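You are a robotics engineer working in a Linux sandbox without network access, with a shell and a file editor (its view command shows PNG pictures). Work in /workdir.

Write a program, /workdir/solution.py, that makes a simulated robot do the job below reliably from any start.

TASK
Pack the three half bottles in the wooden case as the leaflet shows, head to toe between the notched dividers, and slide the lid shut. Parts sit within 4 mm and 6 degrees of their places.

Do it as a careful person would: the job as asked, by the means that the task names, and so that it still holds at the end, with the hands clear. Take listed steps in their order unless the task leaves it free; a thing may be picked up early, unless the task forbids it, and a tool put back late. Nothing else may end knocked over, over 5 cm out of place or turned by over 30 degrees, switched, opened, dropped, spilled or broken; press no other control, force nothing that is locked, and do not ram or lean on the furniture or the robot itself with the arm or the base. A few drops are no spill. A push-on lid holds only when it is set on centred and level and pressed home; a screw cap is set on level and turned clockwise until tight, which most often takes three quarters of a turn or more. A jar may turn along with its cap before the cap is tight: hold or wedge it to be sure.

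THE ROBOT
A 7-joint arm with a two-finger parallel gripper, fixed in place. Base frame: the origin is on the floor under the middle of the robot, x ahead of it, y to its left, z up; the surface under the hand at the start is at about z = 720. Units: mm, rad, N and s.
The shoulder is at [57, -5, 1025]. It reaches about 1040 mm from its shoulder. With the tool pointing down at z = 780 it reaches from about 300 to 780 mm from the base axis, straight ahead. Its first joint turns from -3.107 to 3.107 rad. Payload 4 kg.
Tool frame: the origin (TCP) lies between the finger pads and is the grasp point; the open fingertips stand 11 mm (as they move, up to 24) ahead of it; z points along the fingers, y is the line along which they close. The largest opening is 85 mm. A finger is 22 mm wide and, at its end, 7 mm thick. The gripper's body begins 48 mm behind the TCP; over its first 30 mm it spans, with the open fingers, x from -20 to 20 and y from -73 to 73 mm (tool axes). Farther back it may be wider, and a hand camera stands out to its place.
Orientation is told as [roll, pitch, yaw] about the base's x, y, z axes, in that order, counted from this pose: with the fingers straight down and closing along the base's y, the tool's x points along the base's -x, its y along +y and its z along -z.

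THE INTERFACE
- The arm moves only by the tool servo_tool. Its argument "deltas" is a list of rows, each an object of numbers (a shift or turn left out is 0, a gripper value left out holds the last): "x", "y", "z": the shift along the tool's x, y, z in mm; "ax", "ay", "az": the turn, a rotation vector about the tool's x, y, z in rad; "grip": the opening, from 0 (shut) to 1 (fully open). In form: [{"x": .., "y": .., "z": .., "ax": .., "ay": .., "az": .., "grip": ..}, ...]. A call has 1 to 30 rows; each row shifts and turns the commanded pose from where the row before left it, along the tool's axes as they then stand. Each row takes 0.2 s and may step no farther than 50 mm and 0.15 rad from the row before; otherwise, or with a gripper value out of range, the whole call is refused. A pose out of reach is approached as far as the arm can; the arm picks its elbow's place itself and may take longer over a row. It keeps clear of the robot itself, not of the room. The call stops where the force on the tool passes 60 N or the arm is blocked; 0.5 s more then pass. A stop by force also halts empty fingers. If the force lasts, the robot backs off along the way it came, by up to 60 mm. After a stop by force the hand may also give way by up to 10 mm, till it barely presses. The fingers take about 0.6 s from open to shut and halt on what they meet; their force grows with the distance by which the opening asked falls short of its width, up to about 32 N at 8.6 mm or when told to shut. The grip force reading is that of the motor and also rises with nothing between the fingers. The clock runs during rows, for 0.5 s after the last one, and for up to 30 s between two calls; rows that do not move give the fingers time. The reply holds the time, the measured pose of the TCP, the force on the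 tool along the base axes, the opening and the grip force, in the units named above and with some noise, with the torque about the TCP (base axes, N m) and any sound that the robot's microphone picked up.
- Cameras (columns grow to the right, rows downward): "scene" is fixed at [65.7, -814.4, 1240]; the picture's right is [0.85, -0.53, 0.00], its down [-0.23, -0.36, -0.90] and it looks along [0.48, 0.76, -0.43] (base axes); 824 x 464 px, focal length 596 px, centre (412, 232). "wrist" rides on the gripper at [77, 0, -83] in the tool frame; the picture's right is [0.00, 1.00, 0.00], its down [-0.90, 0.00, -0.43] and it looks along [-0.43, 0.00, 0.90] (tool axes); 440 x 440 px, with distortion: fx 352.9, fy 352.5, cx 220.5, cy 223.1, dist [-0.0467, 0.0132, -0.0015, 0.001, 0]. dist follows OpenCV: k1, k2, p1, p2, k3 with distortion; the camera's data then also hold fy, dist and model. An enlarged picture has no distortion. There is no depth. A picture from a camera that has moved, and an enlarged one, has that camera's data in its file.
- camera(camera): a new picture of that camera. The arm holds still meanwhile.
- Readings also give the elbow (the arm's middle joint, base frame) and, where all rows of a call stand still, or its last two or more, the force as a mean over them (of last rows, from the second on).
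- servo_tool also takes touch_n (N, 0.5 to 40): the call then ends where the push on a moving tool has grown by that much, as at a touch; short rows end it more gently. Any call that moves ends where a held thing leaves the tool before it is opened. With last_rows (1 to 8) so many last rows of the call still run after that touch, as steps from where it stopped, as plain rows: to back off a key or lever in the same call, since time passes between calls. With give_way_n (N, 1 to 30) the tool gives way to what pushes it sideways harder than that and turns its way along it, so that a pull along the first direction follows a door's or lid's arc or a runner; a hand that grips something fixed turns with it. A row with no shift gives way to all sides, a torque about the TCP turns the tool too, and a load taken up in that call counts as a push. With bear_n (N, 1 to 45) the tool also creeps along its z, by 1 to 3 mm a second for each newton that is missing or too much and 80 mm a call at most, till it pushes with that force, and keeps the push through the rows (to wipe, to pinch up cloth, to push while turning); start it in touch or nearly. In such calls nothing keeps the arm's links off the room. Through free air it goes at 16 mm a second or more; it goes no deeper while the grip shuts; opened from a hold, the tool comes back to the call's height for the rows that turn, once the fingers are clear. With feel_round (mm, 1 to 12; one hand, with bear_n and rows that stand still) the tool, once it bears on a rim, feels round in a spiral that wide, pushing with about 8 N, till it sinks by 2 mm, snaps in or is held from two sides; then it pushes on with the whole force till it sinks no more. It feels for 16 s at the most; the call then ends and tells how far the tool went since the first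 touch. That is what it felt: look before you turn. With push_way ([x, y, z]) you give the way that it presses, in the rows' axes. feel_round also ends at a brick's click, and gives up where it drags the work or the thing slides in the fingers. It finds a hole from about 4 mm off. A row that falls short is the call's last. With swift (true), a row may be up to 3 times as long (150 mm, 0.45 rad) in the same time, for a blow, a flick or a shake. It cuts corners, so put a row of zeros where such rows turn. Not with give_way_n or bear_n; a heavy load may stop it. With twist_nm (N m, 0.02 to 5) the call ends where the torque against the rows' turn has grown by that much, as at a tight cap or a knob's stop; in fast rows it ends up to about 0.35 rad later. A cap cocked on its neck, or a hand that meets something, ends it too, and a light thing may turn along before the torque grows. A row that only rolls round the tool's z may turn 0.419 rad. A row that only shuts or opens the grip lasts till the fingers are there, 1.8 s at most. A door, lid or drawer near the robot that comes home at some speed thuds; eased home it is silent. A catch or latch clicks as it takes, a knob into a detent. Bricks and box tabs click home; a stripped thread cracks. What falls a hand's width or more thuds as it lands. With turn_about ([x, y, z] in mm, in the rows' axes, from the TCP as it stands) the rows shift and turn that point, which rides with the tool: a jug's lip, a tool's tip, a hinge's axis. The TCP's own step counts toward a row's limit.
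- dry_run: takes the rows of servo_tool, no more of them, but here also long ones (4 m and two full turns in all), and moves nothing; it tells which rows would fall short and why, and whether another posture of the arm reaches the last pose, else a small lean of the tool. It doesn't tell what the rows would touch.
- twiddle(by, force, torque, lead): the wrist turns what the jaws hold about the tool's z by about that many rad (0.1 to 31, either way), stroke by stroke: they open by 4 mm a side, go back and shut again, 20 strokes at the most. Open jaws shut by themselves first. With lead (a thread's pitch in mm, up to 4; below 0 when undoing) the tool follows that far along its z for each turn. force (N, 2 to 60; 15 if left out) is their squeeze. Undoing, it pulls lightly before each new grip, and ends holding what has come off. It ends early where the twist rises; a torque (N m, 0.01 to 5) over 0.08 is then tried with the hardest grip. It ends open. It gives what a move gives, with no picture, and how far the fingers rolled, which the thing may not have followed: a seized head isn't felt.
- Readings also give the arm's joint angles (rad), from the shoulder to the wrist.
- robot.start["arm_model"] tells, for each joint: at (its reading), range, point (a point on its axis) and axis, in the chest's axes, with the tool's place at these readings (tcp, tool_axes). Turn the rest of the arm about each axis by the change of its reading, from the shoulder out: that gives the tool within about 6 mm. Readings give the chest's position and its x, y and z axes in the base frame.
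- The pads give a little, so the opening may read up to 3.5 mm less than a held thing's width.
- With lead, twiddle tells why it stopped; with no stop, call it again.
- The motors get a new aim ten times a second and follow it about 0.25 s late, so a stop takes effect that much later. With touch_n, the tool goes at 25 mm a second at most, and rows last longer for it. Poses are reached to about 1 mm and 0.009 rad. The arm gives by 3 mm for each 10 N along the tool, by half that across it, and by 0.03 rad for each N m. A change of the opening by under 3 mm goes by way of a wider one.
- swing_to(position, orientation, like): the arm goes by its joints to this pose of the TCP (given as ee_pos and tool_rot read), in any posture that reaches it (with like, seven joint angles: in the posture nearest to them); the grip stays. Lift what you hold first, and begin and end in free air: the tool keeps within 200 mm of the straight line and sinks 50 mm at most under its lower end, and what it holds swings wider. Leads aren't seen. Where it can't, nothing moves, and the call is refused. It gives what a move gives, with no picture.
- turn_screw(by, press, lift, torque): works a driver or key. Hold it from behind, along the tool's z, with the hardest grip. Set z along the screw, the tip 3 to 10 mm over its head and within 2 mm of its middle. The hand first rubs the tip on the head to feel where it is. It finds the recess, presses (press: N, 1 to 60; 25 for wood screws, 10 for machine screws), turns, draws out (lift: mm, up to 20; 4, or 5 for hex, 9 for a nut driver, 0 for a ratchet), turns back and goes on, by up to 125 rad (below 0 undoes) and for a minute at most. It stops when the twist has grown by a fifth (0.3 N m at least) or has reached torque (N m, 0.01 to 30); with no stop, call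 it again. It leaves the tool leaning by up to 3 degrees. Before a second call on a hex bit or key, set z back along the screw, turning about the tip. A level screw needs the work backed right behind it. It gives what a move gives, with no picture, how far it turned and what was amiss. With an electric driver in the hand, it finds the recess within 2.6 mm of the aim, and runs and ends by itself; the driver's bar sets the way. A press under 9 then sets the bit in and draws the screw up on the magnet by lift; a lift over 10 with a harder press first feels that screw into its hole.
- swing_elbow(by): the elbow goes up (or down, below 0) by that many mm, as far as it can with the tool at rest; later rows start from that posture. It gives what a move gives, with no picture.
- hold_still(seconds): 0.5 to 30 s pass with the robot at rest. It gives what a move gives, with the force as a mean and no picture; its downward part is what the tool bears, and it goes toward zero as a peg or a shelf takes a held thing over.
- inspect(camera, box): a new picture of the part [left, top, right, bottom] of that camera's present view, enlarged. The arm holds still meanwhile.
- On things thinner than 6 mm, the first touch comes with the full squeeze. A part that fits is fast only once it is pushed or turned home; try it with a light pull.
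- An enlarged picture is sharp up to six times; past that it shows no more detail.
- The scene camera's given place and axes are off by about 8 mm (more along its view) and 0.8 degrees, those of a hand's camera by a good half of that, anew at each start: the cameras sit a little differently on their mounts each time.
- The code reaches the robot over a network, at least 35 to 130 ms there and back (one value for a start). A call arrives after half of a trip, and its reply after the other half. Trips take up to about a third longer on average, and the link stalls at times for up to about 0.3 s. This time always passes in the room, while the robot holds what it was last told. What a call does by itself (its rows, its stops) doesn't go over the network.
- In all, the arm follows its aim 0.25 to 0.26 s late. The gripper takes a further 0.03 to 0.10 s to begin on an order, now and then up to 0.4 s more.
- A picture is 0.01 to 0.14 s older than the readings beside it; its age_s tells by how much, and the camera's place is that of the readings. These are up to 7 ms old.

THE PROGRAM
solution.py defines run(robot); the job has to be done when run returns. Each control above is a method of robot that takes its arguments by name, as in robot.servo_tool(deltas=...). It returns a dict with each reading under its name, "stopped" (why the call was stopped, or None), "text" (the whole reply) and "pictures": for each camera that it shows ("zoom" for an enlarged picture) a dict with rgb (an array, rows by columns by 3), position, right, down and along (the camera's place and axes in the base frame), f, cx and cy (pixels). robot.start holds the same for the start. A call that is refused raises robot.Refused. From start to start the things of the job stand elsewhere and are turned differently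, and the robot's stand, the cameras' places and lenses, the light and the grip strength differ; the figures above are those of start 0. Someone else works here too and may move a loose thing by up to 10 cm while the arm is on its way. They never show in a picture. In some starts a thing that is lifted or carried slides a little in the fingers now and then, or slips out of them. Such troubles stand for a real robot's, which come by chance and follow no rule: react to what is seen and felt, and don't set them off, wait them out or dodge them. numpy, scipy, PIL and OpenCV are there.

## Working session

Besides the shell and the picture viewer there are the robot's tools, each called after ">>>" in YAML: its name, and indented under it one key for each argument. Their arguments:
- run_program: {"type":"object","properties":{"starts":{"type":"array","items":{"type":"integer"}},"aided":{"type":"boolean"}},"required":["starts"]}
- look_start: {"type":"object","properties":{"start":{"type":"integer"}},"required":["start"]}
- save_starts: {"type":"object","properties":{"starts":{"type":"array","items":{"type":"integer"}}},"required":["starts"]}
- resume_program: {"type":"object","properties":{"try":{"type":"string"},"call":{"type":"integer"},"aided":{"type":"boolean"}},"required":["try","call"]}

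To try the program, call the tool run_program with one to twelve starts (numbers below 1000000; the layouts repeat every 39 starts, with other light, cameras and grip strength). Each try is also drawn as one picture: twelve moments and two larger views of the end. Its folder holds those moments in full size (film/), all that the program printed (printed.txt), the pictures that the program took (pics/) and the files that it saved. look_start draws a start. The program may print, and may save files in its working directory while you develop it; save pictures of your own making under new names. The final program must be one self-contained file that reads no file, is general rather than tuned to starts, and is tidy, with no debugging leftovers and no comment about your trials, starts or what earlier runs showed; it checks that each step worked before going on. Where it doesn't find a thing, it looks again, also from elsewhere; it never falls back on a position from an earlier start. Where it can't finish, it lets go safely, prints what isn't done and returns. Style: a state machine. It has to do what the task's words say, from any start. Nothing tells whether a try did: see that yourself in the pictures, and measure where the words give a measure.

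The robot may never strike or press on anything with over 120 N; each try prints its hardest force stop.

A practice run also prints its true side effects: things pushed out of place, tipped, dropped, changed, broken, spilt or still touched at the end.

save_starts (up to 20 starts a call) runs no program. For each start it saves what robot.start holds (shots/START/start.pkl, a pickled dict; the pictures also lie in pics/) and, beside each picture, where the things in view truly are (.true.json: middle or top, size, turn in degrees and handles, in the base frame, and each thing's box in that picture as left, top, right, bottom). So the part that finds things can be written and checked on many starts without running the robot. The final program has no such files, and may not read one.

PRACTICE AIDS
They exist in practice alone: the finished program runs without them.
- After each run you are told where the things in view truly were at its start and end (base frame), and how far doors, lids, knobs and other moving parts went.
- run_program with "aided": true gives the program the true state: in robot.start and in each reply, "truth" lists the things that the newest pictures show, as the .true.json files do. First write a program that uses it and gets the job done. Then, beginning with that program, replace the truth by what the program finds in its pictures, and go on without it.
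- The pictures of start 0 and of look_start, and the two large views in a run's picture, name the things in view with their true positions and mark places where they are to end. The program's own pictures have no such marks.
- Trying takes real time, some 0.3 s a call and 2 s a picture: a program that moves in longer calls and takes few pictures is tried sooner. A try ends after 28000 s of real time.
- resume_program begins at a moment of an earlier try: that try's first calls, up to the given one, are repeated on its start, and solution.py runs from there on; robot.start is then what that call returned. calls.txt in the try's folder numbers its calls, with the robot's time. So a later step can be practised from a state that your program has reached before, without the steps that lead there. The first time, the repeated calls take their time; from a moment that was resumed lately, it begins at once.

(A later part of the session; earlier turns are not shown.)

```bash
cd /workdir && ls && wc -l src/*.py && cat /tmp/dC.py && cat dev/mk.sh dev/fin.sh
```

```text
__pycache__
dev
pics
runs
shots
solution.py
src
src_017
src_022
src_023
start0
   98 src/a_head.py
  248 src/b_arm.py
  457 src/c_vision.py
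  206 src/d_parts.py
  173 src/e_scene.py
  180 src/f_plan.py
  538 src/g_machine.py
 1900 total
# dev only: lets parts fall on purpose, to practise the recovery. _DO = indices of parts to pack, _DROP = those to drop
import random as _rd
_carry0, _send0, _finish0 = Packer.carry, Arm.send, Packer.finish
_RNG = _rd.Random()
def _carry(self):
    self.arm.drop_in = None
    if not getattr(self.part, 'tried', 0) and self.way.state not in (State.ROLL_BOTTLE, State.SET_ASIDE):
        self.part.tried = 1
        if self.scene.parts.index(self.part) in _DROP:
            self.arm.drop_in = _RNG.randint(7, 15) if _RNG.random() < 0.35 else _RNG.randint(16, 36)
    return _carry0(self)
def _send(self, rows, **options):
    n = getattr(self, 'drop_in', None)
    if n is None or options or not self.held_width:
        self.drop_in = None
        return _send0(self, rows, **options)
    if len(rows) <= n:
        self.drop_in = n - len(rows)
        return _send0(self, rows)
    self.drop_in = None
    w, self.held_width = self.held_width, 0.0
    _send0(self, rows[:n] + [dict(rows[n], grip=(w + 14) / 85)] + rows[n + 1:n + 3] + [{}])
    raise Setback('(test drop)')
def _choose(self):
    P = self.scene.parts
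    waiting = [p for k, p in enumerate(P) if k in _DO and not p.packed and not getattr(p, 'gone', 0)]
    self.part = min(waiting, key=lambda part: part.pose is not None, default=None)
    self.hindered = None
    return State.FIND if self.part else State.FINISH
def _finish(self):
    P = self.scene.parts
    if self.part is None:
        print('RESULT', ' '.join('%d:%s/%d/%d' % (k, 'ok' if P[k].packed else 'FAIL', P[k].moves, P[k].setbacks) for k in _DO))
        self.scene.parts = [P[k] for k in _DO]
        return _finish0(self)
    import io
    with contextlib.redirect_stdout(io.StringIO()): _finish0(self)
    k = P.index(self.part); self.part.gone = 1
    for j in {0: (2, 3, 4, 5, 7), 1: (2, 3, 4, 6, 7), 7: ()}.get(k, (7,)): P[j].gone = 1
    return State.CHOOSE
Packer.carry, Arm.send, Packer.choose, Packer.finish = _carry, _send, _choose, _finish
Packer.MOST_SETBACKS = 6
_DO = range(8); _DROP = (5, 6, 7, 7)
_pd0 = Packer.plan_divider
def _pd(self, planner):
    p = self.part
    if p.moves == 1 and not p.lower and abs(p.pose[2, 2]) < 0.5 and p.wood == 'pale':
        self.way = planner.onto_lid()
        if self.way: return State.PICK
    return _pd0(self, planner)
Packer.plan_divider = _pd
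#!/bin/bash
# mk.sh [try call] [extra.py]
cd /workdir
R=None; if [ -n "$2" ]; then R="('$1', $2)"; X=$3; else X=$1; fi
(cat src/*.py dev/log.py; echo "_RESUME = $R"; [ -n "$X" ] && cat $X) > solution.py; python3 -m py_compile solution.py
#!/bin/bash
# fin.sh : the clean build
cd /workdir
cat src/*.py | grep -v '#DBG$' > solution.py; python3 -m py_compile solution.py && python3 -m pyflakes solution.py 2>/dev/null; wc -l solution.py
```

```bash
cd /workdir && cat src/g_machine.py
```

```text
# ---------------------------------------------------------------- the job

class Packer:
    """The state machine: each state is a method that returns the next state."""

    TRAVEL_Z = TABLE_Z + 200.0
    NEUTRAL = tool_pose((450, 0, TABLE_Z + 330), -math.pi)
    MOST_SETBACKS, MOST_MOVES, MOST_MOVES_FOR_LABEL = 10, 26, 14

    def __init__(self, robot):
        self.arm, self.scene = Arm(robot), Scene()
        self.part = None  # the part that is being dealt with
        self.hindered = None  # the bottle that it is moved out of the way of
        self.way = None
        self.hold = None  # its pose in the tool's frame while it is held
        self.origin = None  # its pose when it was gripped

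    def run(self):
        state = State.SURVEY
        state = _resume(self) or state  #DBG
        while state is not State.DONE:
            _mark(self, state)  #DBG
            try:
                state = getattr(self, state.name.lower())()
            except Setback as setback:
                print(f"{state.name.lower()}, {self.part.name if self.part else 'case'}: {setback}")
                _p('!!', setback)  #DBG
                if self.part:
                    self.part.setbacks += 1
                hopeless = self.part is None or self.part.setbacks > self.MOST_SETBACKS + 3
                state = State.FINISH if hopeless else State.RECOVER

    # ------------------------------------------------------------ looking

    def travel(self, goal, exact=True):
        """Take the empty hand to a pose, with the elbow up."""
        if self.arm.is_twisted():
            self.fly(self.NEUTRAL, exact=False)
            self.arm.untwist()
        self.fly(goal, exact)

    def fly(self, goal, exact):
        """Go to a pose, passing above everything on the table."""
        start = self.arm.pose
        over = [self.arm.kinematics.drawn_in(shifted(end, (self.TRAVEL_Z - end[2, 3]) * Z))
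                for end in (start, goal) if end[2, 3] < self.TRAVEL_Z - 15]
        self.arm.move(*over if apart(start, goal)[0] > 60 else (), goal, exact=exact)

    def viewpoint(self, target, distance, tilt, heading=-math.pi):
        """The tool's pose to see a point from, or None; it tilts outward or inward as far as the reach asks."""
        outward = np.cross(target - self.arm.kinematics.shoulder, Z)
        for extra in sorted(np.arange(-8, 16) * 0.05, key=abs):
            tool = tool_pose((0, 0, 0), heading, extra * outward / norm(outward) - tilt * Y)
            tool = shifted(tool, target - carried(tool @ CAMERA_ON_TOOL, distance * np.array([0, -0.13, 1])))
            if self.arm.kinematics.margin(tool) > 0.1:
                return tool
        return None

    def look(self, *views):
        """Pictures from those of the views that are within reach."""
        shots = []
        for tool in (self.viewpoint(*view) for view in views):
            if tool is not None:
                self.travel(tool, exact=False)
                shots.append(self.arm.shot())
        if not shots:
            raise Setback("no view of the place is within reach")
        return shots

    def look_round(self, target, distance):
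        return self.look((target, distance, 0.15, -1.5 * math.pi), (target, distance, 0.7), (target, distance, 0.2),
                         (target, distance, 0.15, -0.5 * math.pi))

    def look_over_table(self, shift=0.0):
        return self.look(*((np.array([610 - shift, y + 2 * shift, TABLE_Z + 40]), 480, 0.35) for y in (-270, 50, 370)))

    def look_at_case(self):
        """Two pictures of the case, whose pose is measured anew; if it was moved, it is searched for."""
        scene = self.scene
        for _ in range(2):
            middle = carried(scene.case, (CASE_RIM - 20) * Z)
            shots = self.look((middle + 55 * Y, 335, 0.35), (middle - 55 * Y, 335, 0.35))
            if scene.track_case(shots):
                return shots
            if not (scene.retrace_case(shots) or scene.retrace_case(self.look_over_table())):
                break
        raise Setback("the case is not to be seen")

    def sight_divider(self, freedom):
        """Measure in one picture how the held divider sits in the fingers and where the case is."""
        part, shot = self.part, self.arm.shot()
        fit = self.scene.fit([shot], part, shot.tool @ self.hold, freedom, (4, 2, 1, 0.7))
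        if fit.share > 0.6 and fit.weakest > 0.5:
            self.hold = inverse(shot.tool) @ fit.pose
        part.pose = shot.tool @ self.hold
        if not self.scene.track_case([shot], (0, 1)):
            raise Setback("the case is not where it was")

    # ------------------------------------------------------------ handling

    def tool_for(self, place):
        """The tool's pose at which the held part has a pose."""
        return place @ inverse(self.hold)

    def shortfall(self, tool):
        """How far the tool has to rise from a pose for the hand and the held part to pass over the case."""
        hand = min(carried(tool, hand_points(self.way.grasp.width))[:, 2].min(),
                   carried(tool, WRIST_AXIS)[:, 2].min() - WRIST_RADIUS)
        return TABLE_Z + CASE_RIM - min(self.part.lowest(tool @ self.hold) - self.part.droop, hand - 25)

    def raised(self, tool):
        return self.arm.kinematics.drawn_in(shifted(tool, max(30.0, self.shortfall(tool)) * Z))

    def lift(self):
        start = self.arm.pose
        self.arm.move(shifted(start, 25 * Z), step=6)
        self.arm.move(self.raised(start), step=25)

    def bring_over(self, goal):
        """Carry the held part to above a pose, higher up if it would dip as it turns."""
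        arm, above = self.arm, self.raised(self.tool_for(goal))
        dip = max(map(self.shortfall, arm.path(arm.pose, above, 30, 0.12)))
        detour = [arm.kinematics.drawn_in(shifted(end, dip * Z)) for end in (arm.pose, above) if dip > 14]
        arm.move(*detour, above, step=30, turn=0.12)

    def set_down(self, goal):
        """Lower the held part to a pose until it is borne, and let go. An end that hangs low is levelled on the way."""
        arm, tool = self.arm, self.tool_for(goal)
        middle = self.hold[:3, 3]
        arm.settle(shifted(tool, (arm.pose - tool)[2, 3] * Z), middle, 0.9)
        free = arm.load()[0][2]
        if not arm.feel(shifted(tool, 14 * Z), 4, 4.0) and arm.reply["wrist_force"][2] < free + 2:
            arm.settle(shifted(tool, 14 * Z), middle)
        for _ in range(6):
            if arm.load()[0][2] > free + 4.5:
                break
            if not arm.feel(shifted(tool, -22 * Z), 5, 1.0):
                raise Setback("nothing bears it")
        _p('    at', _d(goal, arm.pose @ self.hold))  #DBG
        if arm.pose[2, 3] > tool[2, 3] + 25:
            raise Setback("it met something on the way down")
        self.let_go()

    def forget_hold(self):
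        """Take the part to be where the hand last had it."""
        part, place = self.part, self.arm.pose @ self.hold
        part.pose, self.hold = part.straightened(place), None
        if isinstance(part, Bottle):
            part.roll = wrapped(part.roll + turn_of(inverse(part.pose) @ place)[0])

    def let_go(self):
        arm = self.arm
        arm.grip(self.way.grasp.release)
        self.forget_hold()
        arm.feel(backed(arm.pose, 25), 15, 5.0)
        arm.move(backed(arm.pose, 70), exact=False)
        arm.grip(85)

    # ------------------------------------------------------------ states

    def survey(self):
        """Look over the table, find the case, learn the camera's mount from views all round it, and find the parts."""
        scene = self.scene
        for shift in (0, 50, -50):
            overview = self.look_over_table(shift)
            found = scene.spot_case(overview)
            if found is not None:
                middle = carried(found.pose, CASE_RIM * Z)
                shots = self.look((middle, 330, 0.15, -1.5 * math.pi), (middle + 70 * Y, 380, 0.3), (middle, 310, 0.7),
                                  (middle - 70 * Y, 380, 0.3), (middle, 330, 0.15, -0.5 * math.pi))
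                if scene.calibrate(overview + shots, found.pose) or scene.calibrate(shots, found.pose):
                    break
        else:
            raise Setback("it is not to be seen")
        for part in scene.parts:
            fit = scene.spot_level(overview, part)
            part.pose = part.home = fit and fit.pose
        # A closer look at the rack shows the labels, and whatever the overview has missed there.
        seen = [bottle.pose[:3, 3] for bottle in scene.bottles if bottle.pose is not None]
        shots = self.look((np.mean(seen, axis=0), 320, 0.35)) if seen else overview
        for bottle in scene.bottles:
            fit = bottle.pose is not None and scene.identify(shots, bottle, [bottle.pose]) or scene.spot_level(shots, bottle)
            if fit:
                scene.set_part(shots, bottle, fit.pose)
                bottle.home = bottle.pose
        return State.CHOOSE

    def choose(self):
        """Go on with the next part; but first look for any that has not been seen yet."""
        waiting = [part for part in self.scene.parts if not part.packed]
        self.part = min(waiting, key=lambda part: part.pose is not None, default=None)
        self.hindered = None
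        return State.FIND if self.part else State.FINISH

    def find(self):
        """Look for the part where it was, if that was on its stand."""
        scene, part = self.scene, self.part
        if part.pose is None or abs(part.pose[2, 3] - part.rest_height) > 6 or part.pose[2, 2] < 0.99:
            return State.SEARCH
        shots = self.look((part.pose[:3, 3], *part.view))
        level = pose((*part.pose[:2, 3], part.rest_height), yaw_of(part.pose) * Z)
        fit = scene.identify(shots, part, [level])
        if fit is None or fit.share < part.least_share + 0.05 or apart(fit.pose, level)[0] > 8:
            return State.SEARCH
        scene.set_part(shots, part, fit.pose)
        return State.PLAN

    def search(self):
        """Look for the part from several sides: around where it was, then all over the table."""
        scene, part, last = self.scene, self.part, self.part.pose
        targets = [np.array([x, y, TABLE_Z + 60]) for y in (350, 50, -250, 600, -500) for x in (470, 690)]
        if last is not None:
            targets = sorted([np.r_[last[:2, 3], TABLE_Z + 60], *targets], key=lambda target: norm(target - last[:3, 3]))
        for target in targets:
            shots = self.look_round(target, 380)
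            if last is not None and norm((target - last[:3, 3])[:2]) < 170:
                fit = scene.spot_near(shots, part, pose(target, yaw_of(last) * Z))
            else:
                fit = scene.spot_level(shots, part) or scene.spot_fallen(shots, part)
            if fit and norm((fit.pose[:3, 3] - target)[:2]) > 40:
                shots = self.look_round(fit.pose[:3, 3], 350)
                fit = scene.identify(shots, part, [fit.pose], FREE)
            if fit:
                break
        else:
            part.setbacks += self.MOST_SETBACKS // 2
            raise Setback("it is not to be seen")
        scene.set_part(shots, part, fit.pose)
        for other in scene.parts:
            if other is not part and not other.packed and other.pose is not None and apart(other.pose, part.pose)[0] < 200:
                fit = scene.identify(shots, other, [other.pose], FREE)
                if fit and apart(fit.pose, other.pose)[0] > 3:
                    other.pose = fit.pose
        if last is None:
            part.home = part.pose
        return State.CHOOSE if last is None else State.PLAN

    def plan(self):
        """Choose a way to the part's seat, or to a place from which it can go on."""
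        scene, part = self.scene, self.part
        if scene.is_seated(part) and self.hindered is None and (not isinstance(part, Bottle) or abs(part.roll) < 0.09
                                                               or part.moves >= self.MOST_MOVES_FOR_LABEL):
            part.packed = True
            scene.set_case(scene.case)
            return State.PRESS_HOME if isinstance(part, Divider) and not part.lower else State.CHOOSE
        if part.moves >= self.MOST_MOVES:
            return State.FINISH
        choose_way = {Divider: self.plan_divider, Bottle: self.plan_bottle, Lid: self.plan_lid}[type(part)]
        for tight in (False, True):
            state = choose_way(Planner(self.arm.kinematics, scene, part, tight))
            if state:
                return state
        raise Setback("there is no room to grip it")

    def plan_divider(self, planner):
        """A fallen divider goes across a corner of the case, from there onto its end wall, and then into its slots."""
        part = self.part
        self.way = (planner.into_slots() or planner.onto_end_wall(part.pose, part.pinches(part.pose))
                    or planner.across_corner() or planner.onto_lid())
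        return self.way and State.PICK

    def plan_lid(self, planner):
        self.way = planner.into_grooves()
        return self.way and State.PICK

    def plan_bottle(self, planner):
        """A bottle is rolled until its label will end on top; a neighbour that leaves no room for that is moved."""
        scene, part = self.scene, self.part
        if self.hindered:
            cradles = scene.free_cradles(part, self.hindered)
            if any(apart(part.pose, cradle)[0] < 10 for cradle in cradles):
                return State.CHOOSE
            self.way = planner.into_cradle(cradles)
        else:
            anyhow = planner.label_anyhow(part.pose)
            self.way = planner.label_up() if part.moves < self.MOST_MOVES_FOR_LABEL else anyhow
            if scene.is_seated(part):
                self.way = planner.in_place(-part.roll) or self.way
            elif anyhow and scene.is_cradled(part) and (self.way is None or self.way.cost > anyhow.cost + 0.8):
                self.way = planner.in_place(planner.label_error(anyhow)) or self.way
            self.way = self.way or planner.into_cradle(scene.free_cradles(part, part))
            for other in scene.bottles if self.way is None else ():
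                near = min(apart(other.pose, place)[0] for place in (part.pose, scene.seat(part))) < 100
                if other is not part and near and scene.free_cradles(other, part) and other.moves < self.MOST_MOVES_FOR_LABEL:
                    self.part, self.hindered, other.packed = other, part, False
                    return State.FIND
            self.way = self.way or anyhow
        return self.way and State.PICK

    def pick(self):
        """Make sure that the part is still there, go round it gently and shut the fingers."""
        arm, part, grasp = self.arm, self.part, self.way.grasp
        _p('    way', self.way.state.name, 'cost %.2f' % self.way.cost, grasp.tool[:3, 3].round(1), 'z', self.way.pick[:3, 2].round(2), self.way.put[:3, 2].round(2), 'to', _sh(self.way.goal))  #DBG
        part.misses.append(self.way.pick)
        self.travel(arm.kinematics.drawn_in(shifted(backed(self.way.pick, 45), 65 * Z)))
        arm.grip(grasp.opening)
        level = part.pose[2, 2] > 0.9999
        fit = self.scene.fit([arm.shot()], part, part.pose, LEVEL if level else FREE, (3, 1.5, 1))
        if fit.seen > 20 and fit.share < 0.4:
            raise Setback("it has moved")
        if level and fit.share > 0.6 and apart(fit.pose, part.pose)[0] < 3:
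            part.pose = between(part.pose, fit.pose, 0.6)
        tool = part.pose @ grasp.approach
        arm.move(backed(tool, 45), backed(tool, 22), step=10, touch_n=8)
        arm.settle(backed(tool, 22), slack=0.9)
        if not arm.feel(tool, 4):
            arm.settle(tool, slack=1.2)
        elif apart(arm.pose, tool)[0] > 4:
            raise Setback("the fingers met something")
        else:
            arm.feel(backed(arm.pose, 2), 15)
        part.moves += 1
        self.origin = part.pose
        miss = inverse(arm.pose) @ tool
        arm.clasp(grasp.width)
        part.misses.pop()
        # The pads centre the part and square it; what else the hand is off by stays.
        self.hold = pose(miss[:3, 3] * (1, 0, 1), turn_of(miss) * Y) @ inverse(grasp.tool)
        arm.shot()  #DBG
        return State.CARRY

    def carry(self):
        arm, part, goal = self.arm, self.part, self.way.goal
        if self.way.state is State.ROLL_BOTTLE or isinstance(part, Lid) and self.scene.lid_depth(self.origin):
            return self.way.state
        self.lift()
        if isinstance(part, Bottle) and arm.opening < arm.held_width - 1.0:
            raise Setback("it has slid toward the fingertips")
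        if not isinstance(part, Lid):
            self.bring_over(goal)
        return self.way.state

    def slot_divider(self):
        """Level the divider on the case's sides, line it up over its slots and lower it, giving way to the sides."""
        arm, scene, part = self.arm, self.scene, self.part
        rest = inverse(scene.case) @ self.way.goal
        drop = CASE_RIM + DIVIDER_HALF_HEIGHT - rest[2, 3]
        self.sight_divider((1,))
        # Pressed on both walls, it turns back from any slide in the fingers, and its height there is known.
        on_rim = scene.case @ shifted(rest, drop * Z - math.copysign(14, rest[0, 3]) * X)
        arm.settle(shifted(self.tool_for(on_rim), (arm.pose - self.tool_for(on_rim))[2, 3] * Z), slack=0.9)
        if not arm.feel(shifted(self.tool_for(on_rim), -12 * Z), 7, 1.5):
            raise Setback("the case's sides do not bear it")
        _p('    levelled', _d(on_rim, arm.pose @ self.hold))  #DBG
        sunk = (arm.pose - self.tool_for(on_rim))[2, 3]
        if sunk > 11:
            raise Setback("it hangs askew")
        self.hold = inverse(arm.pose) @ shifted(arm.pose @ self.hold, -sunk * Z)
        arm.move(shifted(self.tool_for(scene.case @ rest), (drop + 6) * Z), step=8)
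        self.sight_divider((0, 1))
        tool = self.tool_for(scene.case @ rest)
        # A rub at the end far from the fingers would pivot the divider and jam it, so it keeps to the near end.
        near = (tool @ self.hold)[:3, 0] * np.sign(self.hold[0, 0])
        entry = shifted(tool, (drop + 3) * Z + 0.3 * near + part.nudge)
        arm.settle(entry, carried(self.hold, -DIVIDER_HALF_HEIGHT * Z))
        start = arm.pose
        touched = arm.feel(shifted(start, -11 * Z), 4, 1.0, 1.5)
        stuck = abs(arm.load()[1] @ arm.pose[:3, 1]) > 0.14 or touched and arm.pose[2, 3] > entry[2, 3] - 6
        pushed, rubs = (arm.pose - start)[:3, 3] @ near, 0
        for depth in (16, 34, drop + 3):
            aim = shifted(entry, max(0.4, pushed) * near - depth * Z)
            while not stuck and arm.feel(aim, 4, 2.0, 1.5) and apart(arm.pose, tool)[0] > 12:
                rubs += 1
                stuck = rubs > 2
        _p('    entry off %.1f pushed %.1f rubs %d' % ((start - entry)[:3, 3] @ near, pushed, rubs))  #DBG
        if stuck:
            part.nudge = 0.5 * part.nudge + np.clip(pushed, -0.6, 0.6) * near
            raise Setback("it does not go down the slots")
        arm.shot()  #DBG
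        self.let_go()
        part.pose = scene.seat(part)
        return State.CHECK

    def roll_bottle(self):
        """Turn the bottle about its axis, with its weight just taken off what it lies in."""
        start = self.arm.pose @ self.hold
        turn = turn_of(inverse(self.origin) @ self.way.goal)[0]
        angles = np.linspace(0, turn, 1 + math.ceil(abs(turn) / 0.05))
        self.arm.move(*(shifted(self.tool_for(start @ turned(X, angle)), 3 * Z) for angle in angles), step=5)
        self.arm.move(self.tool_for(start @ turned(X, turn)), step=5)
        self.let_go()
        return State.CHECK if self.scene.is_seated(self.part) else State.FIND

    def seat_bottle(self):
        """Make sure that the case is still there, and lay the bottle in its notches."""
        shot = self.arm.shot()
        self.part.pose = shot.tool @ self.hold
        fit = self.scene.fit([shot], None, self.scene.case, (0, 1), (2, 1))
        if fit.seen > 30 and fit.share < 0.3:
            raise Setback("the case is not where it was")
        self.set_down(self.way.goal)
        return State.CHECK

    def slide_lid(self):
        """Feel for the grooves from above, as the lid's nose hangs low by an unknown amount, then push it home."""
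        arm, lid = self.arm, self.part

        def at(depth, height=0.7):
            return self.tool_for(self.scene.case @ lid.in_grooves(depth, height))

        entered = self.scene.lid_depth(self.origin)
        if entered is None:
            arm.move(at(-12, CASE_RIM - GROOVE_LOW + lid.droop), step=25, turn=0.1)
            if arm.is_pried:
                raise Setback("it hangs askew")
            arm.move(at(-12, 50), step=15)
            if arm.feel(at(-12, 12.5), 3, 4.0):
                raise Setback("it met something in front of the case")
            heights = np.r_[12.5, np.arange(9.5, -3, -1.5)]
            for height in heights:
                arm.settle(at(-4, height), carried(self.hold, -LID_HALF_X * X))
                if not arm.feel(at(14, height), 2.5, 1.0):
                    break
                arm.feel(at(-4, height), 20)
            else:
                raise Setback("it does not enter the grooves")
            if height == heights[0]:
                arm.feel(at(-12, height), 20)
                raise Setback("the case's sides are not to be felt")
            _p('    entered at', height)  #DBG
            arm.feel(at(30), 4, 1.0, 2.0)
            entered = 30
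        force = 5
        for depth in (depth for depth in (80, 160, lid.HOME_DEPTH - 10) if depth > entered):
            while arm.feel(at(depth), force, 4.0, 1.5) and force < 11:
                force += 2
        arm.feel(at(lid.HOME_DEPTH + 5), force, 1.0, 1.5)
        _p('    at', _d(self.scene.seat(lid), arm.pose @ self.hold))  #DBG
        self.let_go()
        return State.CHECK

    def set_aside(self):
        self.set_down(self.way.goal)
        return State.CHOOSE if self.hindered else State.FIND

    def check(self):
        """Look whether the part is in its seat, and whether the bottles that were packed still are."""
        scene, part = self.scene, self.part
        shots = self.look_at_case()
        for other in scene.bottles if isinstance(part, Bottle) else ():
            if other.packed:
                fit = scene.identify(shots, other, [other.pose])
                other.pose = fit.pose if fit else other.pose
                other.packed = fit is not None and scene.is_seated(other)
        if isinstance(part, Lid):
            fit = scene.fit(shots, part, scene.seat(part), (0,), (6, 3, 2, 1))
            fit = fit if fit.weakest > 0.5 else None
        else:
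            fit = scene.identify(shots, part, [scene.seat(part)], (0, 1, 2, 4, 5))
        if fit is None:
            return State.FIND
        scene.set_part(shots, part, fit.pose)
        return State.PLAN

    def press_home(self):
        """Press an upper divider down near each end with the shut fingers, since the lid has to pass over it."""
        arm, part, seat = self.arm, self.part, self.scene.seat(self.part)
        part.packed = False
        arm.grip(0)
        heading = yaw_of(seat) + math.pi * round((heading_of(arm.pose) - yaw_of(seat)) / math.pi)
        heights = []
        for along in (-75, 75, -75, 75):
            top = carried(seat, (along, 0, DIVIDER_HALF_HEIGHT))
            tools = [backed(tool_pose(top + 11 * abs(math.sin(pitch)) * Z, heading, pitch * seat[:3, 1]), tip_reach(0))
                     for pitch in (0, -0.2, 0.2)]
            tool = max(tools, key=lambda tool: min(arm.kinematics.margin(tool), 0.2))
            arm.move(shifted(tool, 40 * Z), shifted(tool, 14 * Z), step=30)
            arm.feel(shifted(tool, -5 * Z), 8 + 3 * len(heights), 1.0)
            heights.append(arm.pose[2, 3] - tool[2, 3])
            _p('    pressed', round(heights[-1], 1))  #DBG
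            arm.move(shifted(tool, 40 * Z), step=20)
            if len(heights) > 1 and max(heights[-2:]) < 1.2:
                part.packed = True
                break
        arm.grip(85)
        if part.packed:
            return State.CHOOSE
        part.pose = shifted(seat, max(5.0, np.mean(heights[-2:])) * Z)
        return State.PLAN

    def recover(self):
        """Free the hand and draw it back, then look at the case and for the part."""
        arm, part = self.arm, self.part
        arm.shot()  #DBG
        if arm.held_width:
            return State.PUT_BACK
        if self.hold is not None:
            self.forget_hold()
        elif self.way and arm.opening < self.way.grasp.opening - 2:
            arm.grip(self.way.grasp.opening)
        if arm.pose[2, 3] < self.TRAVEL_Z:
            arm.feel(backed(arm.pose, 70), 15, 5.0)
        arm.grip(85)
        return State.CHECK if part.setbacks <= self.MOST_SETBACKS else State.FINISH

    def put_back(self):
        """Set the held part down to grip it anew: a tipped lid or an upright divider on the case, else where it was."""
        arm, scene, part, grasp = self.arm, self.scene, self.part, self.way.grasp
        if isinstance(part, Lid) and scene.lid_depth(arm.pose @ self.hold):
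            self.let_go()
            return State.CHECK
        part.misses.append(self.way.pick)
        arm.feel(shifted(arm.pose, max(30.0, self.shortfall(arm.pose)) * Z), 25, 4.0, 8.0)
        goal = self.origin
        if isinstance(part, Lid) and arm.is_pried:
            goal = scene.case @ pose((30, 0, CASE_RIM))
        elif isinstance(part, Divider) and grasp.width == part.THICK:
            self.look_at_case()
            way = Planner(arm.kinematics, scene, part).onto_end_wall(self.origin, [grasp])
            goal = way.goal if way else goal
        self.bring_over(goal)
        try:
            self.set_down(goal)
        except Setback:
            if not arm.held_width:
                raise
            arm.feel(shifted(arm.pose, -100 * Z), 5, 4.0)
            self.let_go()
        return State.CHECK if part.setbacks <= self.MOST_SETBACKS else State.FINISH

    def finish(self):
        """Leave the hand open and clear, and tell what is left undone."""
        arm = self.arm
        with contextlib.suppress(Setback):
            if arm.held_width:
                arm.feel(shifted(arm.pose, -150 * Z), 5, 4.0)
                self.let_go()
            arm.feel(shifted(arm.pose, max(0.0, self.TRAVEL_Z + 40 - arm.pose[2, 3]) * Z), 20, 5.0)
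        undone = [part.name for part in self.scene.parts if not part.packed]
        print(f"Not packed: {', '.join(undone)}." if undone else "The case is packed and shut.")
        return State.DONE


def run(robot):
    robot = _Log(robot)  #DBG
    Packer(robot).run()
```

```bash
cd /workdir && cat src/a_head.py src/f_plan.py
```

```text
"""Pack three half bottles between notched dividers in a wooden case and slide its lid shut.

Units are mm, rad, N and s. A pose is a 4 x 4 matrix in the robot's base frame.
"""
import contextlib
import enum
import functools
import itertools
import math

import cv2
import numpy as np
from scipy import fft, ndimage
from scipy.spatial.transform import Rotation

TABLE_Z = 720.0

# The case: origin on the table under its middle, +x toward the mouth where the lid goes in.
CASE_HALF_X, CASE_HALF_Y, WALL = 137.0, 135.0, 12.0
CASE_FLOOR, CASE_RIM = 6.0, 97.4
GROOVE_LOW, GROOVE_HIGH = 83.4, 90.6
SLOT_X, SLOT_BACK = 80.0, 128.0

# A divider: origin in its middle, x along it, z up.
DIVIDER_HALF_LENGTH, DIVIDER_HALF_THICK, DIVIDER_HALF_HEIGHT = 127.0, 4.0, 19.0
NOTCH_PITCH, BODY_NOTCH, NECK_NOTCH = 74.0, 30.5, 15.5

# A bottle: origin on its axis at half its length, +x toward the neck.
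BOTTLE_HALF_LENGTH, BOTTLE_RADIUS, NECK_RADIUS = 120.0, 30.0, 15.0

# The lid: origin in the middle of its underside, +x toward the batten.
LID_HALF_X, LID_HALF_Y, LID_THICK = 130.5, 127.0, 6.0
BATTEN_WIDTH, BATTEN_HALF_LENGTH, BATTEN_TOP = 16.0, 122.0, 22.0

X, Y, Z = np.eye(3)


# ---------------------------------------------------------------- poses

def pose(position=(0.0, 0.0, 0.0), turn=(0.0, 0.0, 0.0)):
    """The pose at a position, turned by a rotation vector."""
    matrix = np.eye(4)
    matrix[:3, :3] = cv2.Rodrigues(np.array(turn, float))[0]
    matrix[:3, 3] = position
    return matrix


def turned(axis, angle):
    return pose(turn=axis * angle)


def inverse(matrix):
    result = np.eye(4)
    result[:3, :3] = matrix[:3, :3].T
    result[:3, 3] = -matrix[:3, :3].T @ matrix[:3, 3]
    return result


def carried(matrix, points):
    """Points given in a pose's own frame, in the frame that the pose is given in."""
    return np.asarray(points, float) @ matrix[:3, :3].T + matrix[:3, 3]


def shifted(matrix, offset):
    """The pose moved along the base's axes."""
    return pose(offset) @ matrix


def turn_of(matrix):
    return Rotation.from_matrix(matrix[:3, :3]).as_rotvec()


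def yaw_of(matrix):
    return math.atan2(matrix[1, 0], matrix[0, 0])


def wrapped(angle):
    return (angle + math.pi) % (2 * math.pi) - math.pi


def norm(vector):
    return float(np.linalg.norm(vector))


def apart(first, second):
    """The distance and the angle between two poses."""
    step = inverse(first) @ second
    return norm(step[:3, 3]), norm(turn_of(step))


def between(first, second, share):
    result = first @ pose(turn=share * turn_of(inverse(first) @ second))
    result[:3, 3] = first[:3, 3] + share * (second[:3, 3] - first[:3, 3])
    return result


TOOL_DOWN = turned(Y, math.pi)
CAMERA_ON_TOOL = pose((77.0, 0.0, -83.3), -0.4448 * Y) @ turned(Z, math.pi / 2)


# ---------------------------------------------------------------- planning

class State(enum.Enum):
    SURVEY = enum.auto()
    CHOOSE = enum.auto()
    FIND = enum.auto()
    SEARCH = enum.auto()
    PLAN = enum.auto()
    PICK = enum.auto()
    CARRY = enum.auto()
    SLOT_DIVIDER = enum.auto()
    ROLL_BOTTLE = enum.auto()
    SEAT_BOTTLE = enum.auto()
    SLIDE_LID = enum.auto()
    SET_ASIDE = enum.auto()
    CHECK = enum.auto()
    PRESS_HOME = enum.auto()
    RECOVER = enum.auto()
    PUT_BACK = enum.auto()
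    FINISH = enum.auto()
    DONE = enum.auto()


class Way:
    """How to move a part: a grasp, the tool's poses where it grips and where it lets go, and the state that ends it."""

    def __init__(self, cost, grasp, start, put, state, run_up=110 * Z):
        self.cost, self.grasp, self.put, self.state, self.run_up = cost + grasp.cost, grasp, put, state, run_up
        self.pick, self.grip = start @ grasp.approach, start @ grasp.tool

    @property
    def goal(self):
        return self.put @ inverse(self.grasp.tool)


class Planner:
    """Finds ways for one part that the arm can go and on which the hand touches nothing."""

    def __init__(self, kinematics, scene, part, tight=False):
        self.kinematics, self.scene, self.part = kinematics, scene, part
        self.least_room, self.least_margin = (0.3, -0.04) if tight else (1.5, 0.0)
        self.obstacles = scene.others(part) + scene.stands()
        self.known = {}

    def effort(self, tool, run_up=110 * Z, lifts=True):
        """A cost that grows as the arm nears its limits at a pose or on the way to it."""
        key = (tool.tobytes(), run_up.tobytes(), lifts)
            least = min(self.kinematics.margin(place, lifts * self.part.weight) for place in (tool, shifted(tool, run_up)))
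            self.known[key] = 2 * max(0, 0.3 - least) if least > self.least_margin else math.inf

    def room(self, tool, opening):
        """How far the hand keeps from the table and from the other things as it comes to a pose or rises from it."""
        key = (tool.tobytes(), opening)
            stops = [backed(tool, back) for back in (0, 6, 14, 25, 45)]
            stops += [shifted(stop, up * Z) for stop in (stops[0], stops[-1]) for up in (20, 45)]
            hand = np.vstack([carried(stop, hand_points(opening)) for stop in stops])
            wrist = np.vstack([carried(stop, WRIST_AXIS) for stop in stops])
            self.known[key] = min(self.clearance(hand), self.clearance(wrist) - WRIST_RADIUS)

    def clearance(self, points):
        points = points[points[:, 2] < max(TABLE_Z + 180, points[:, 2].min() + 1)]
        return min(points[:, 2].min() - TABLE_Z + 1,
                   *(shape.distance(carried(inverse(place), points)) for shape, place in self.obstacles))

    def cheapest(self, ways, lifts=True):
        """The best of the ways, or None; the arm's effort, little room and earlier misses add to their costs."""
        ways, best = list(ways), None
        for way in ways:
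            way.cost += self.effort(way.pick, lifts=lifts) + self.effort(way.put, way.run_up, lifts)
            way.cost += 1.5 * sum(np.abs((way.pick - miss)[:3] / (0.15, 0.15, 0.15, 8)).max() < 1 for miss in self.part.misses)
        for way in sorted(ways, key=lambda way: way.cost):
            if way.cost >= (best.cost if best else math.inf):
                break
            room = self.room(way.pick, way.grasp.opening)
            if room > self.least_room:
                room = min(room, self.room(way.put, way.grasp.release), self.room(way.grip, way.grasp.width) + 1)
            way.cost += 0.2 * max(0, 4 - room)
            if room > self.least_room and (best is None or way.cost < best.cost):
                best = way
        return best

    # ------------------------------------------------------------ dividers

    def into_slots(self):
        """Near the floor the hand is too wide for the end wall, so a lower divider slides the last bit by itself."""
        start, seat = self.part.pose, self.scene.seat(self.part)
        return self.cheapest(Way(height / 5, grasp, start, seat @ pose(height * Z, spin * Z) @ grasp.tool, State.SLOT_DIVIDER)
                             for grasp in self.part.slotting_grasps() for spin in (0, math.pi) for height in range(0, 16, 2))

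    def onto_end_wall(self, start, grasps):
        """Stand it on the case's closed end, where it can be gripped anew."""
        stand = self.scene.case @ pose((WALL / 2 + 1 - CASE_HALF_X, 0, CASE_RIM + DIVIDER_HALF_HEIGHT))
        return self.cheapest(Way(0, grasp, start, stand @ turned(Z, spin) @ grasp.tool, State.SET_ASIDE)
                             for grasp in grasps for spin in (-math.pi / 2, math.pi / 2))

    def across_corner(self):
        """Lay a lying divider across a corner of the case, where a finger can get under it; both its edges must be borne."""
        part, ways = self.part, []
        lying, spans = turned(X, math.copysign(math.pi / 2, part.pose[2, 1])), part.spans(part.pose)
        for side, inset, spin in itertools.product((-1, 1), (38, 50, 68), (0, math.pi)):
            middle = (WALL / 2 + inset - CASE_HALF_X, side * (CASE_HALF_Y - WALL / 2 - inset), CASE_RIM + DIVIDER_HALF_THICK)
            rest = pose(middle, (side * math.pi / 4 + spin) * Z) @ lying
            if any(self.scene.case_shape.distance(carried(rest, part.face(height))) > 4.1 for height in (-13, 13)):
                continue
            goal = self.scene.case @ rest
            onward = self.onto_end_wall(goal, part.pinches(goal))
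            if onward:
                ways += [Way(onward.cost, grasp, part.pose, goal @ grasp.tool, State.SET_ASIDE) for grasp in spans]
        return self.cheapest(ways)

    def onto_lid(self):
        """Lay it flat on the lid; one that stands on the wrong edge is leaned over there so that it tips."""
        part, ways = self.part, []
        side = math.copysign(math.pi / 2, part.pose[2, 1])
        spans, pinches = part.spans(part.pose), part.pinches(part.pose, math.pi)
        for (grasps, tipped), eighths in itertools.product(((spans, side), (pinches, math.pi - 0.5), (pinches, math.pi + 0.5)),
                                                           (-3, -2, -1, 1, 2, 3)):
            posture = turned(Z, eighths * math.pi / 4) @ turned(X, tipped)
            goal = self.scene.lid.pose @ shifted(posture, (-8, 0, LID_THICK - part.lowest(posture)))
            ways += [Way(0, grasp, part.pose, goal @ grasp.tool, State.SET_ASIDE) for grasp in grasps]
        return self.cheapest(ways)

    # ------------------------------------------------------------ bottles

    def into_notches(self, start, roll, errors):
        """Next to a wall the hand leans toward the middle of the case. The label ends off the top by one of the errors."""
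        bottle, seat, ways = self.part, self.scene.seat(self.part), []
        for style, extra in itertools.product(bottle.styles(), (0, -0.06, 0.06, -0.12, 0.12)):
            lean = bottle.WALL_LEAN * bottle.side + extra
            put = seat @ bottle.grasp(style, lean).tool
            if self.effort(put) < math.inf:
                ways += [Way(3 * abs(extra) + abs(error) / max(errors), bottle.grasp(style, roll + lean - error), start, put,
                             State.SEAT_BOTTLE) for error in errors if abs(wrapped(roll + lean - error)) < 1.05]
        return self.cheapest(ways)

    def label_up(self):
        return self.into_notches(self.part.pose, self.part.roll, (0, -0.04, 0.04))

    def label_anyhow(self, start):
        return self.into_notches(start, self.part.roll, np.arange(-15, 16) * 0.2)

    def label_error(self, way):
        """The roll that the bottle lacks to end with its label on top when it goes a way to its seat."""
        return -wrapped(self.part.roll + turn_of(inverse(self.scene.seat(self.part)) @ way.goal)[0])

    def rolled(self, goal, error, least, cost, state):
        """Ways to a goal on which the bottle rolls by as much of an error as the hand has room for."""
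        bottle = self.part
        turns = {np.clip(error, -most, most) for most in (1.2, 1.0, 0.8, 0.6, 0.45, 0.3, 0.2, least)}
        for style, lean in itertools.product(bottle.styles(), np.arange(-10, 11) * 0.1):
            grasp = bottle.grasp(style, lean)
            if self.effort(bottle.pose @ grasp.tool, lifts=False) < math.inf:
                yield from (Way(cost + 3 * abs(error - turn), grasp, bottle.pose, goal @ turned(X, turn) @ grasp.tool, state)
                            for turn in turns if abs(lean + turn) < 1.05)

    def in_place(self, error):
        """Roll it where it lies, in a cradle or in its notches."""
        return self.cheapest(self.rolled(self.part.pose, error, 0.1, 0, State.ROLL_BOTTLE), lifts=False)

    def into_cradle(self, cradles):
        """Lay it in one of the cradles from which it can go on to its seat."""
        ways = []
        for cradle in cradles:
            onward = self.label_anyhow(cradle)
            if onward:
                ways += self.rolled(cradle, self.label_error(onward), 0, onward.cost, State.SET_ASIDE)
        return self.cheapest(ways)

    # ------------------------------------------------------------ the lid

    def into_grooves(self):
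        seat = self.scene.seat(self.part)
        return self.cheapest(Way(0, grasp, self.part.pose, seat @ grasp.tool, State.SLIDE_LID, 275 * seat[:3, 0] + 40 * Z)
                             for grasp in self.part.grasps())
```

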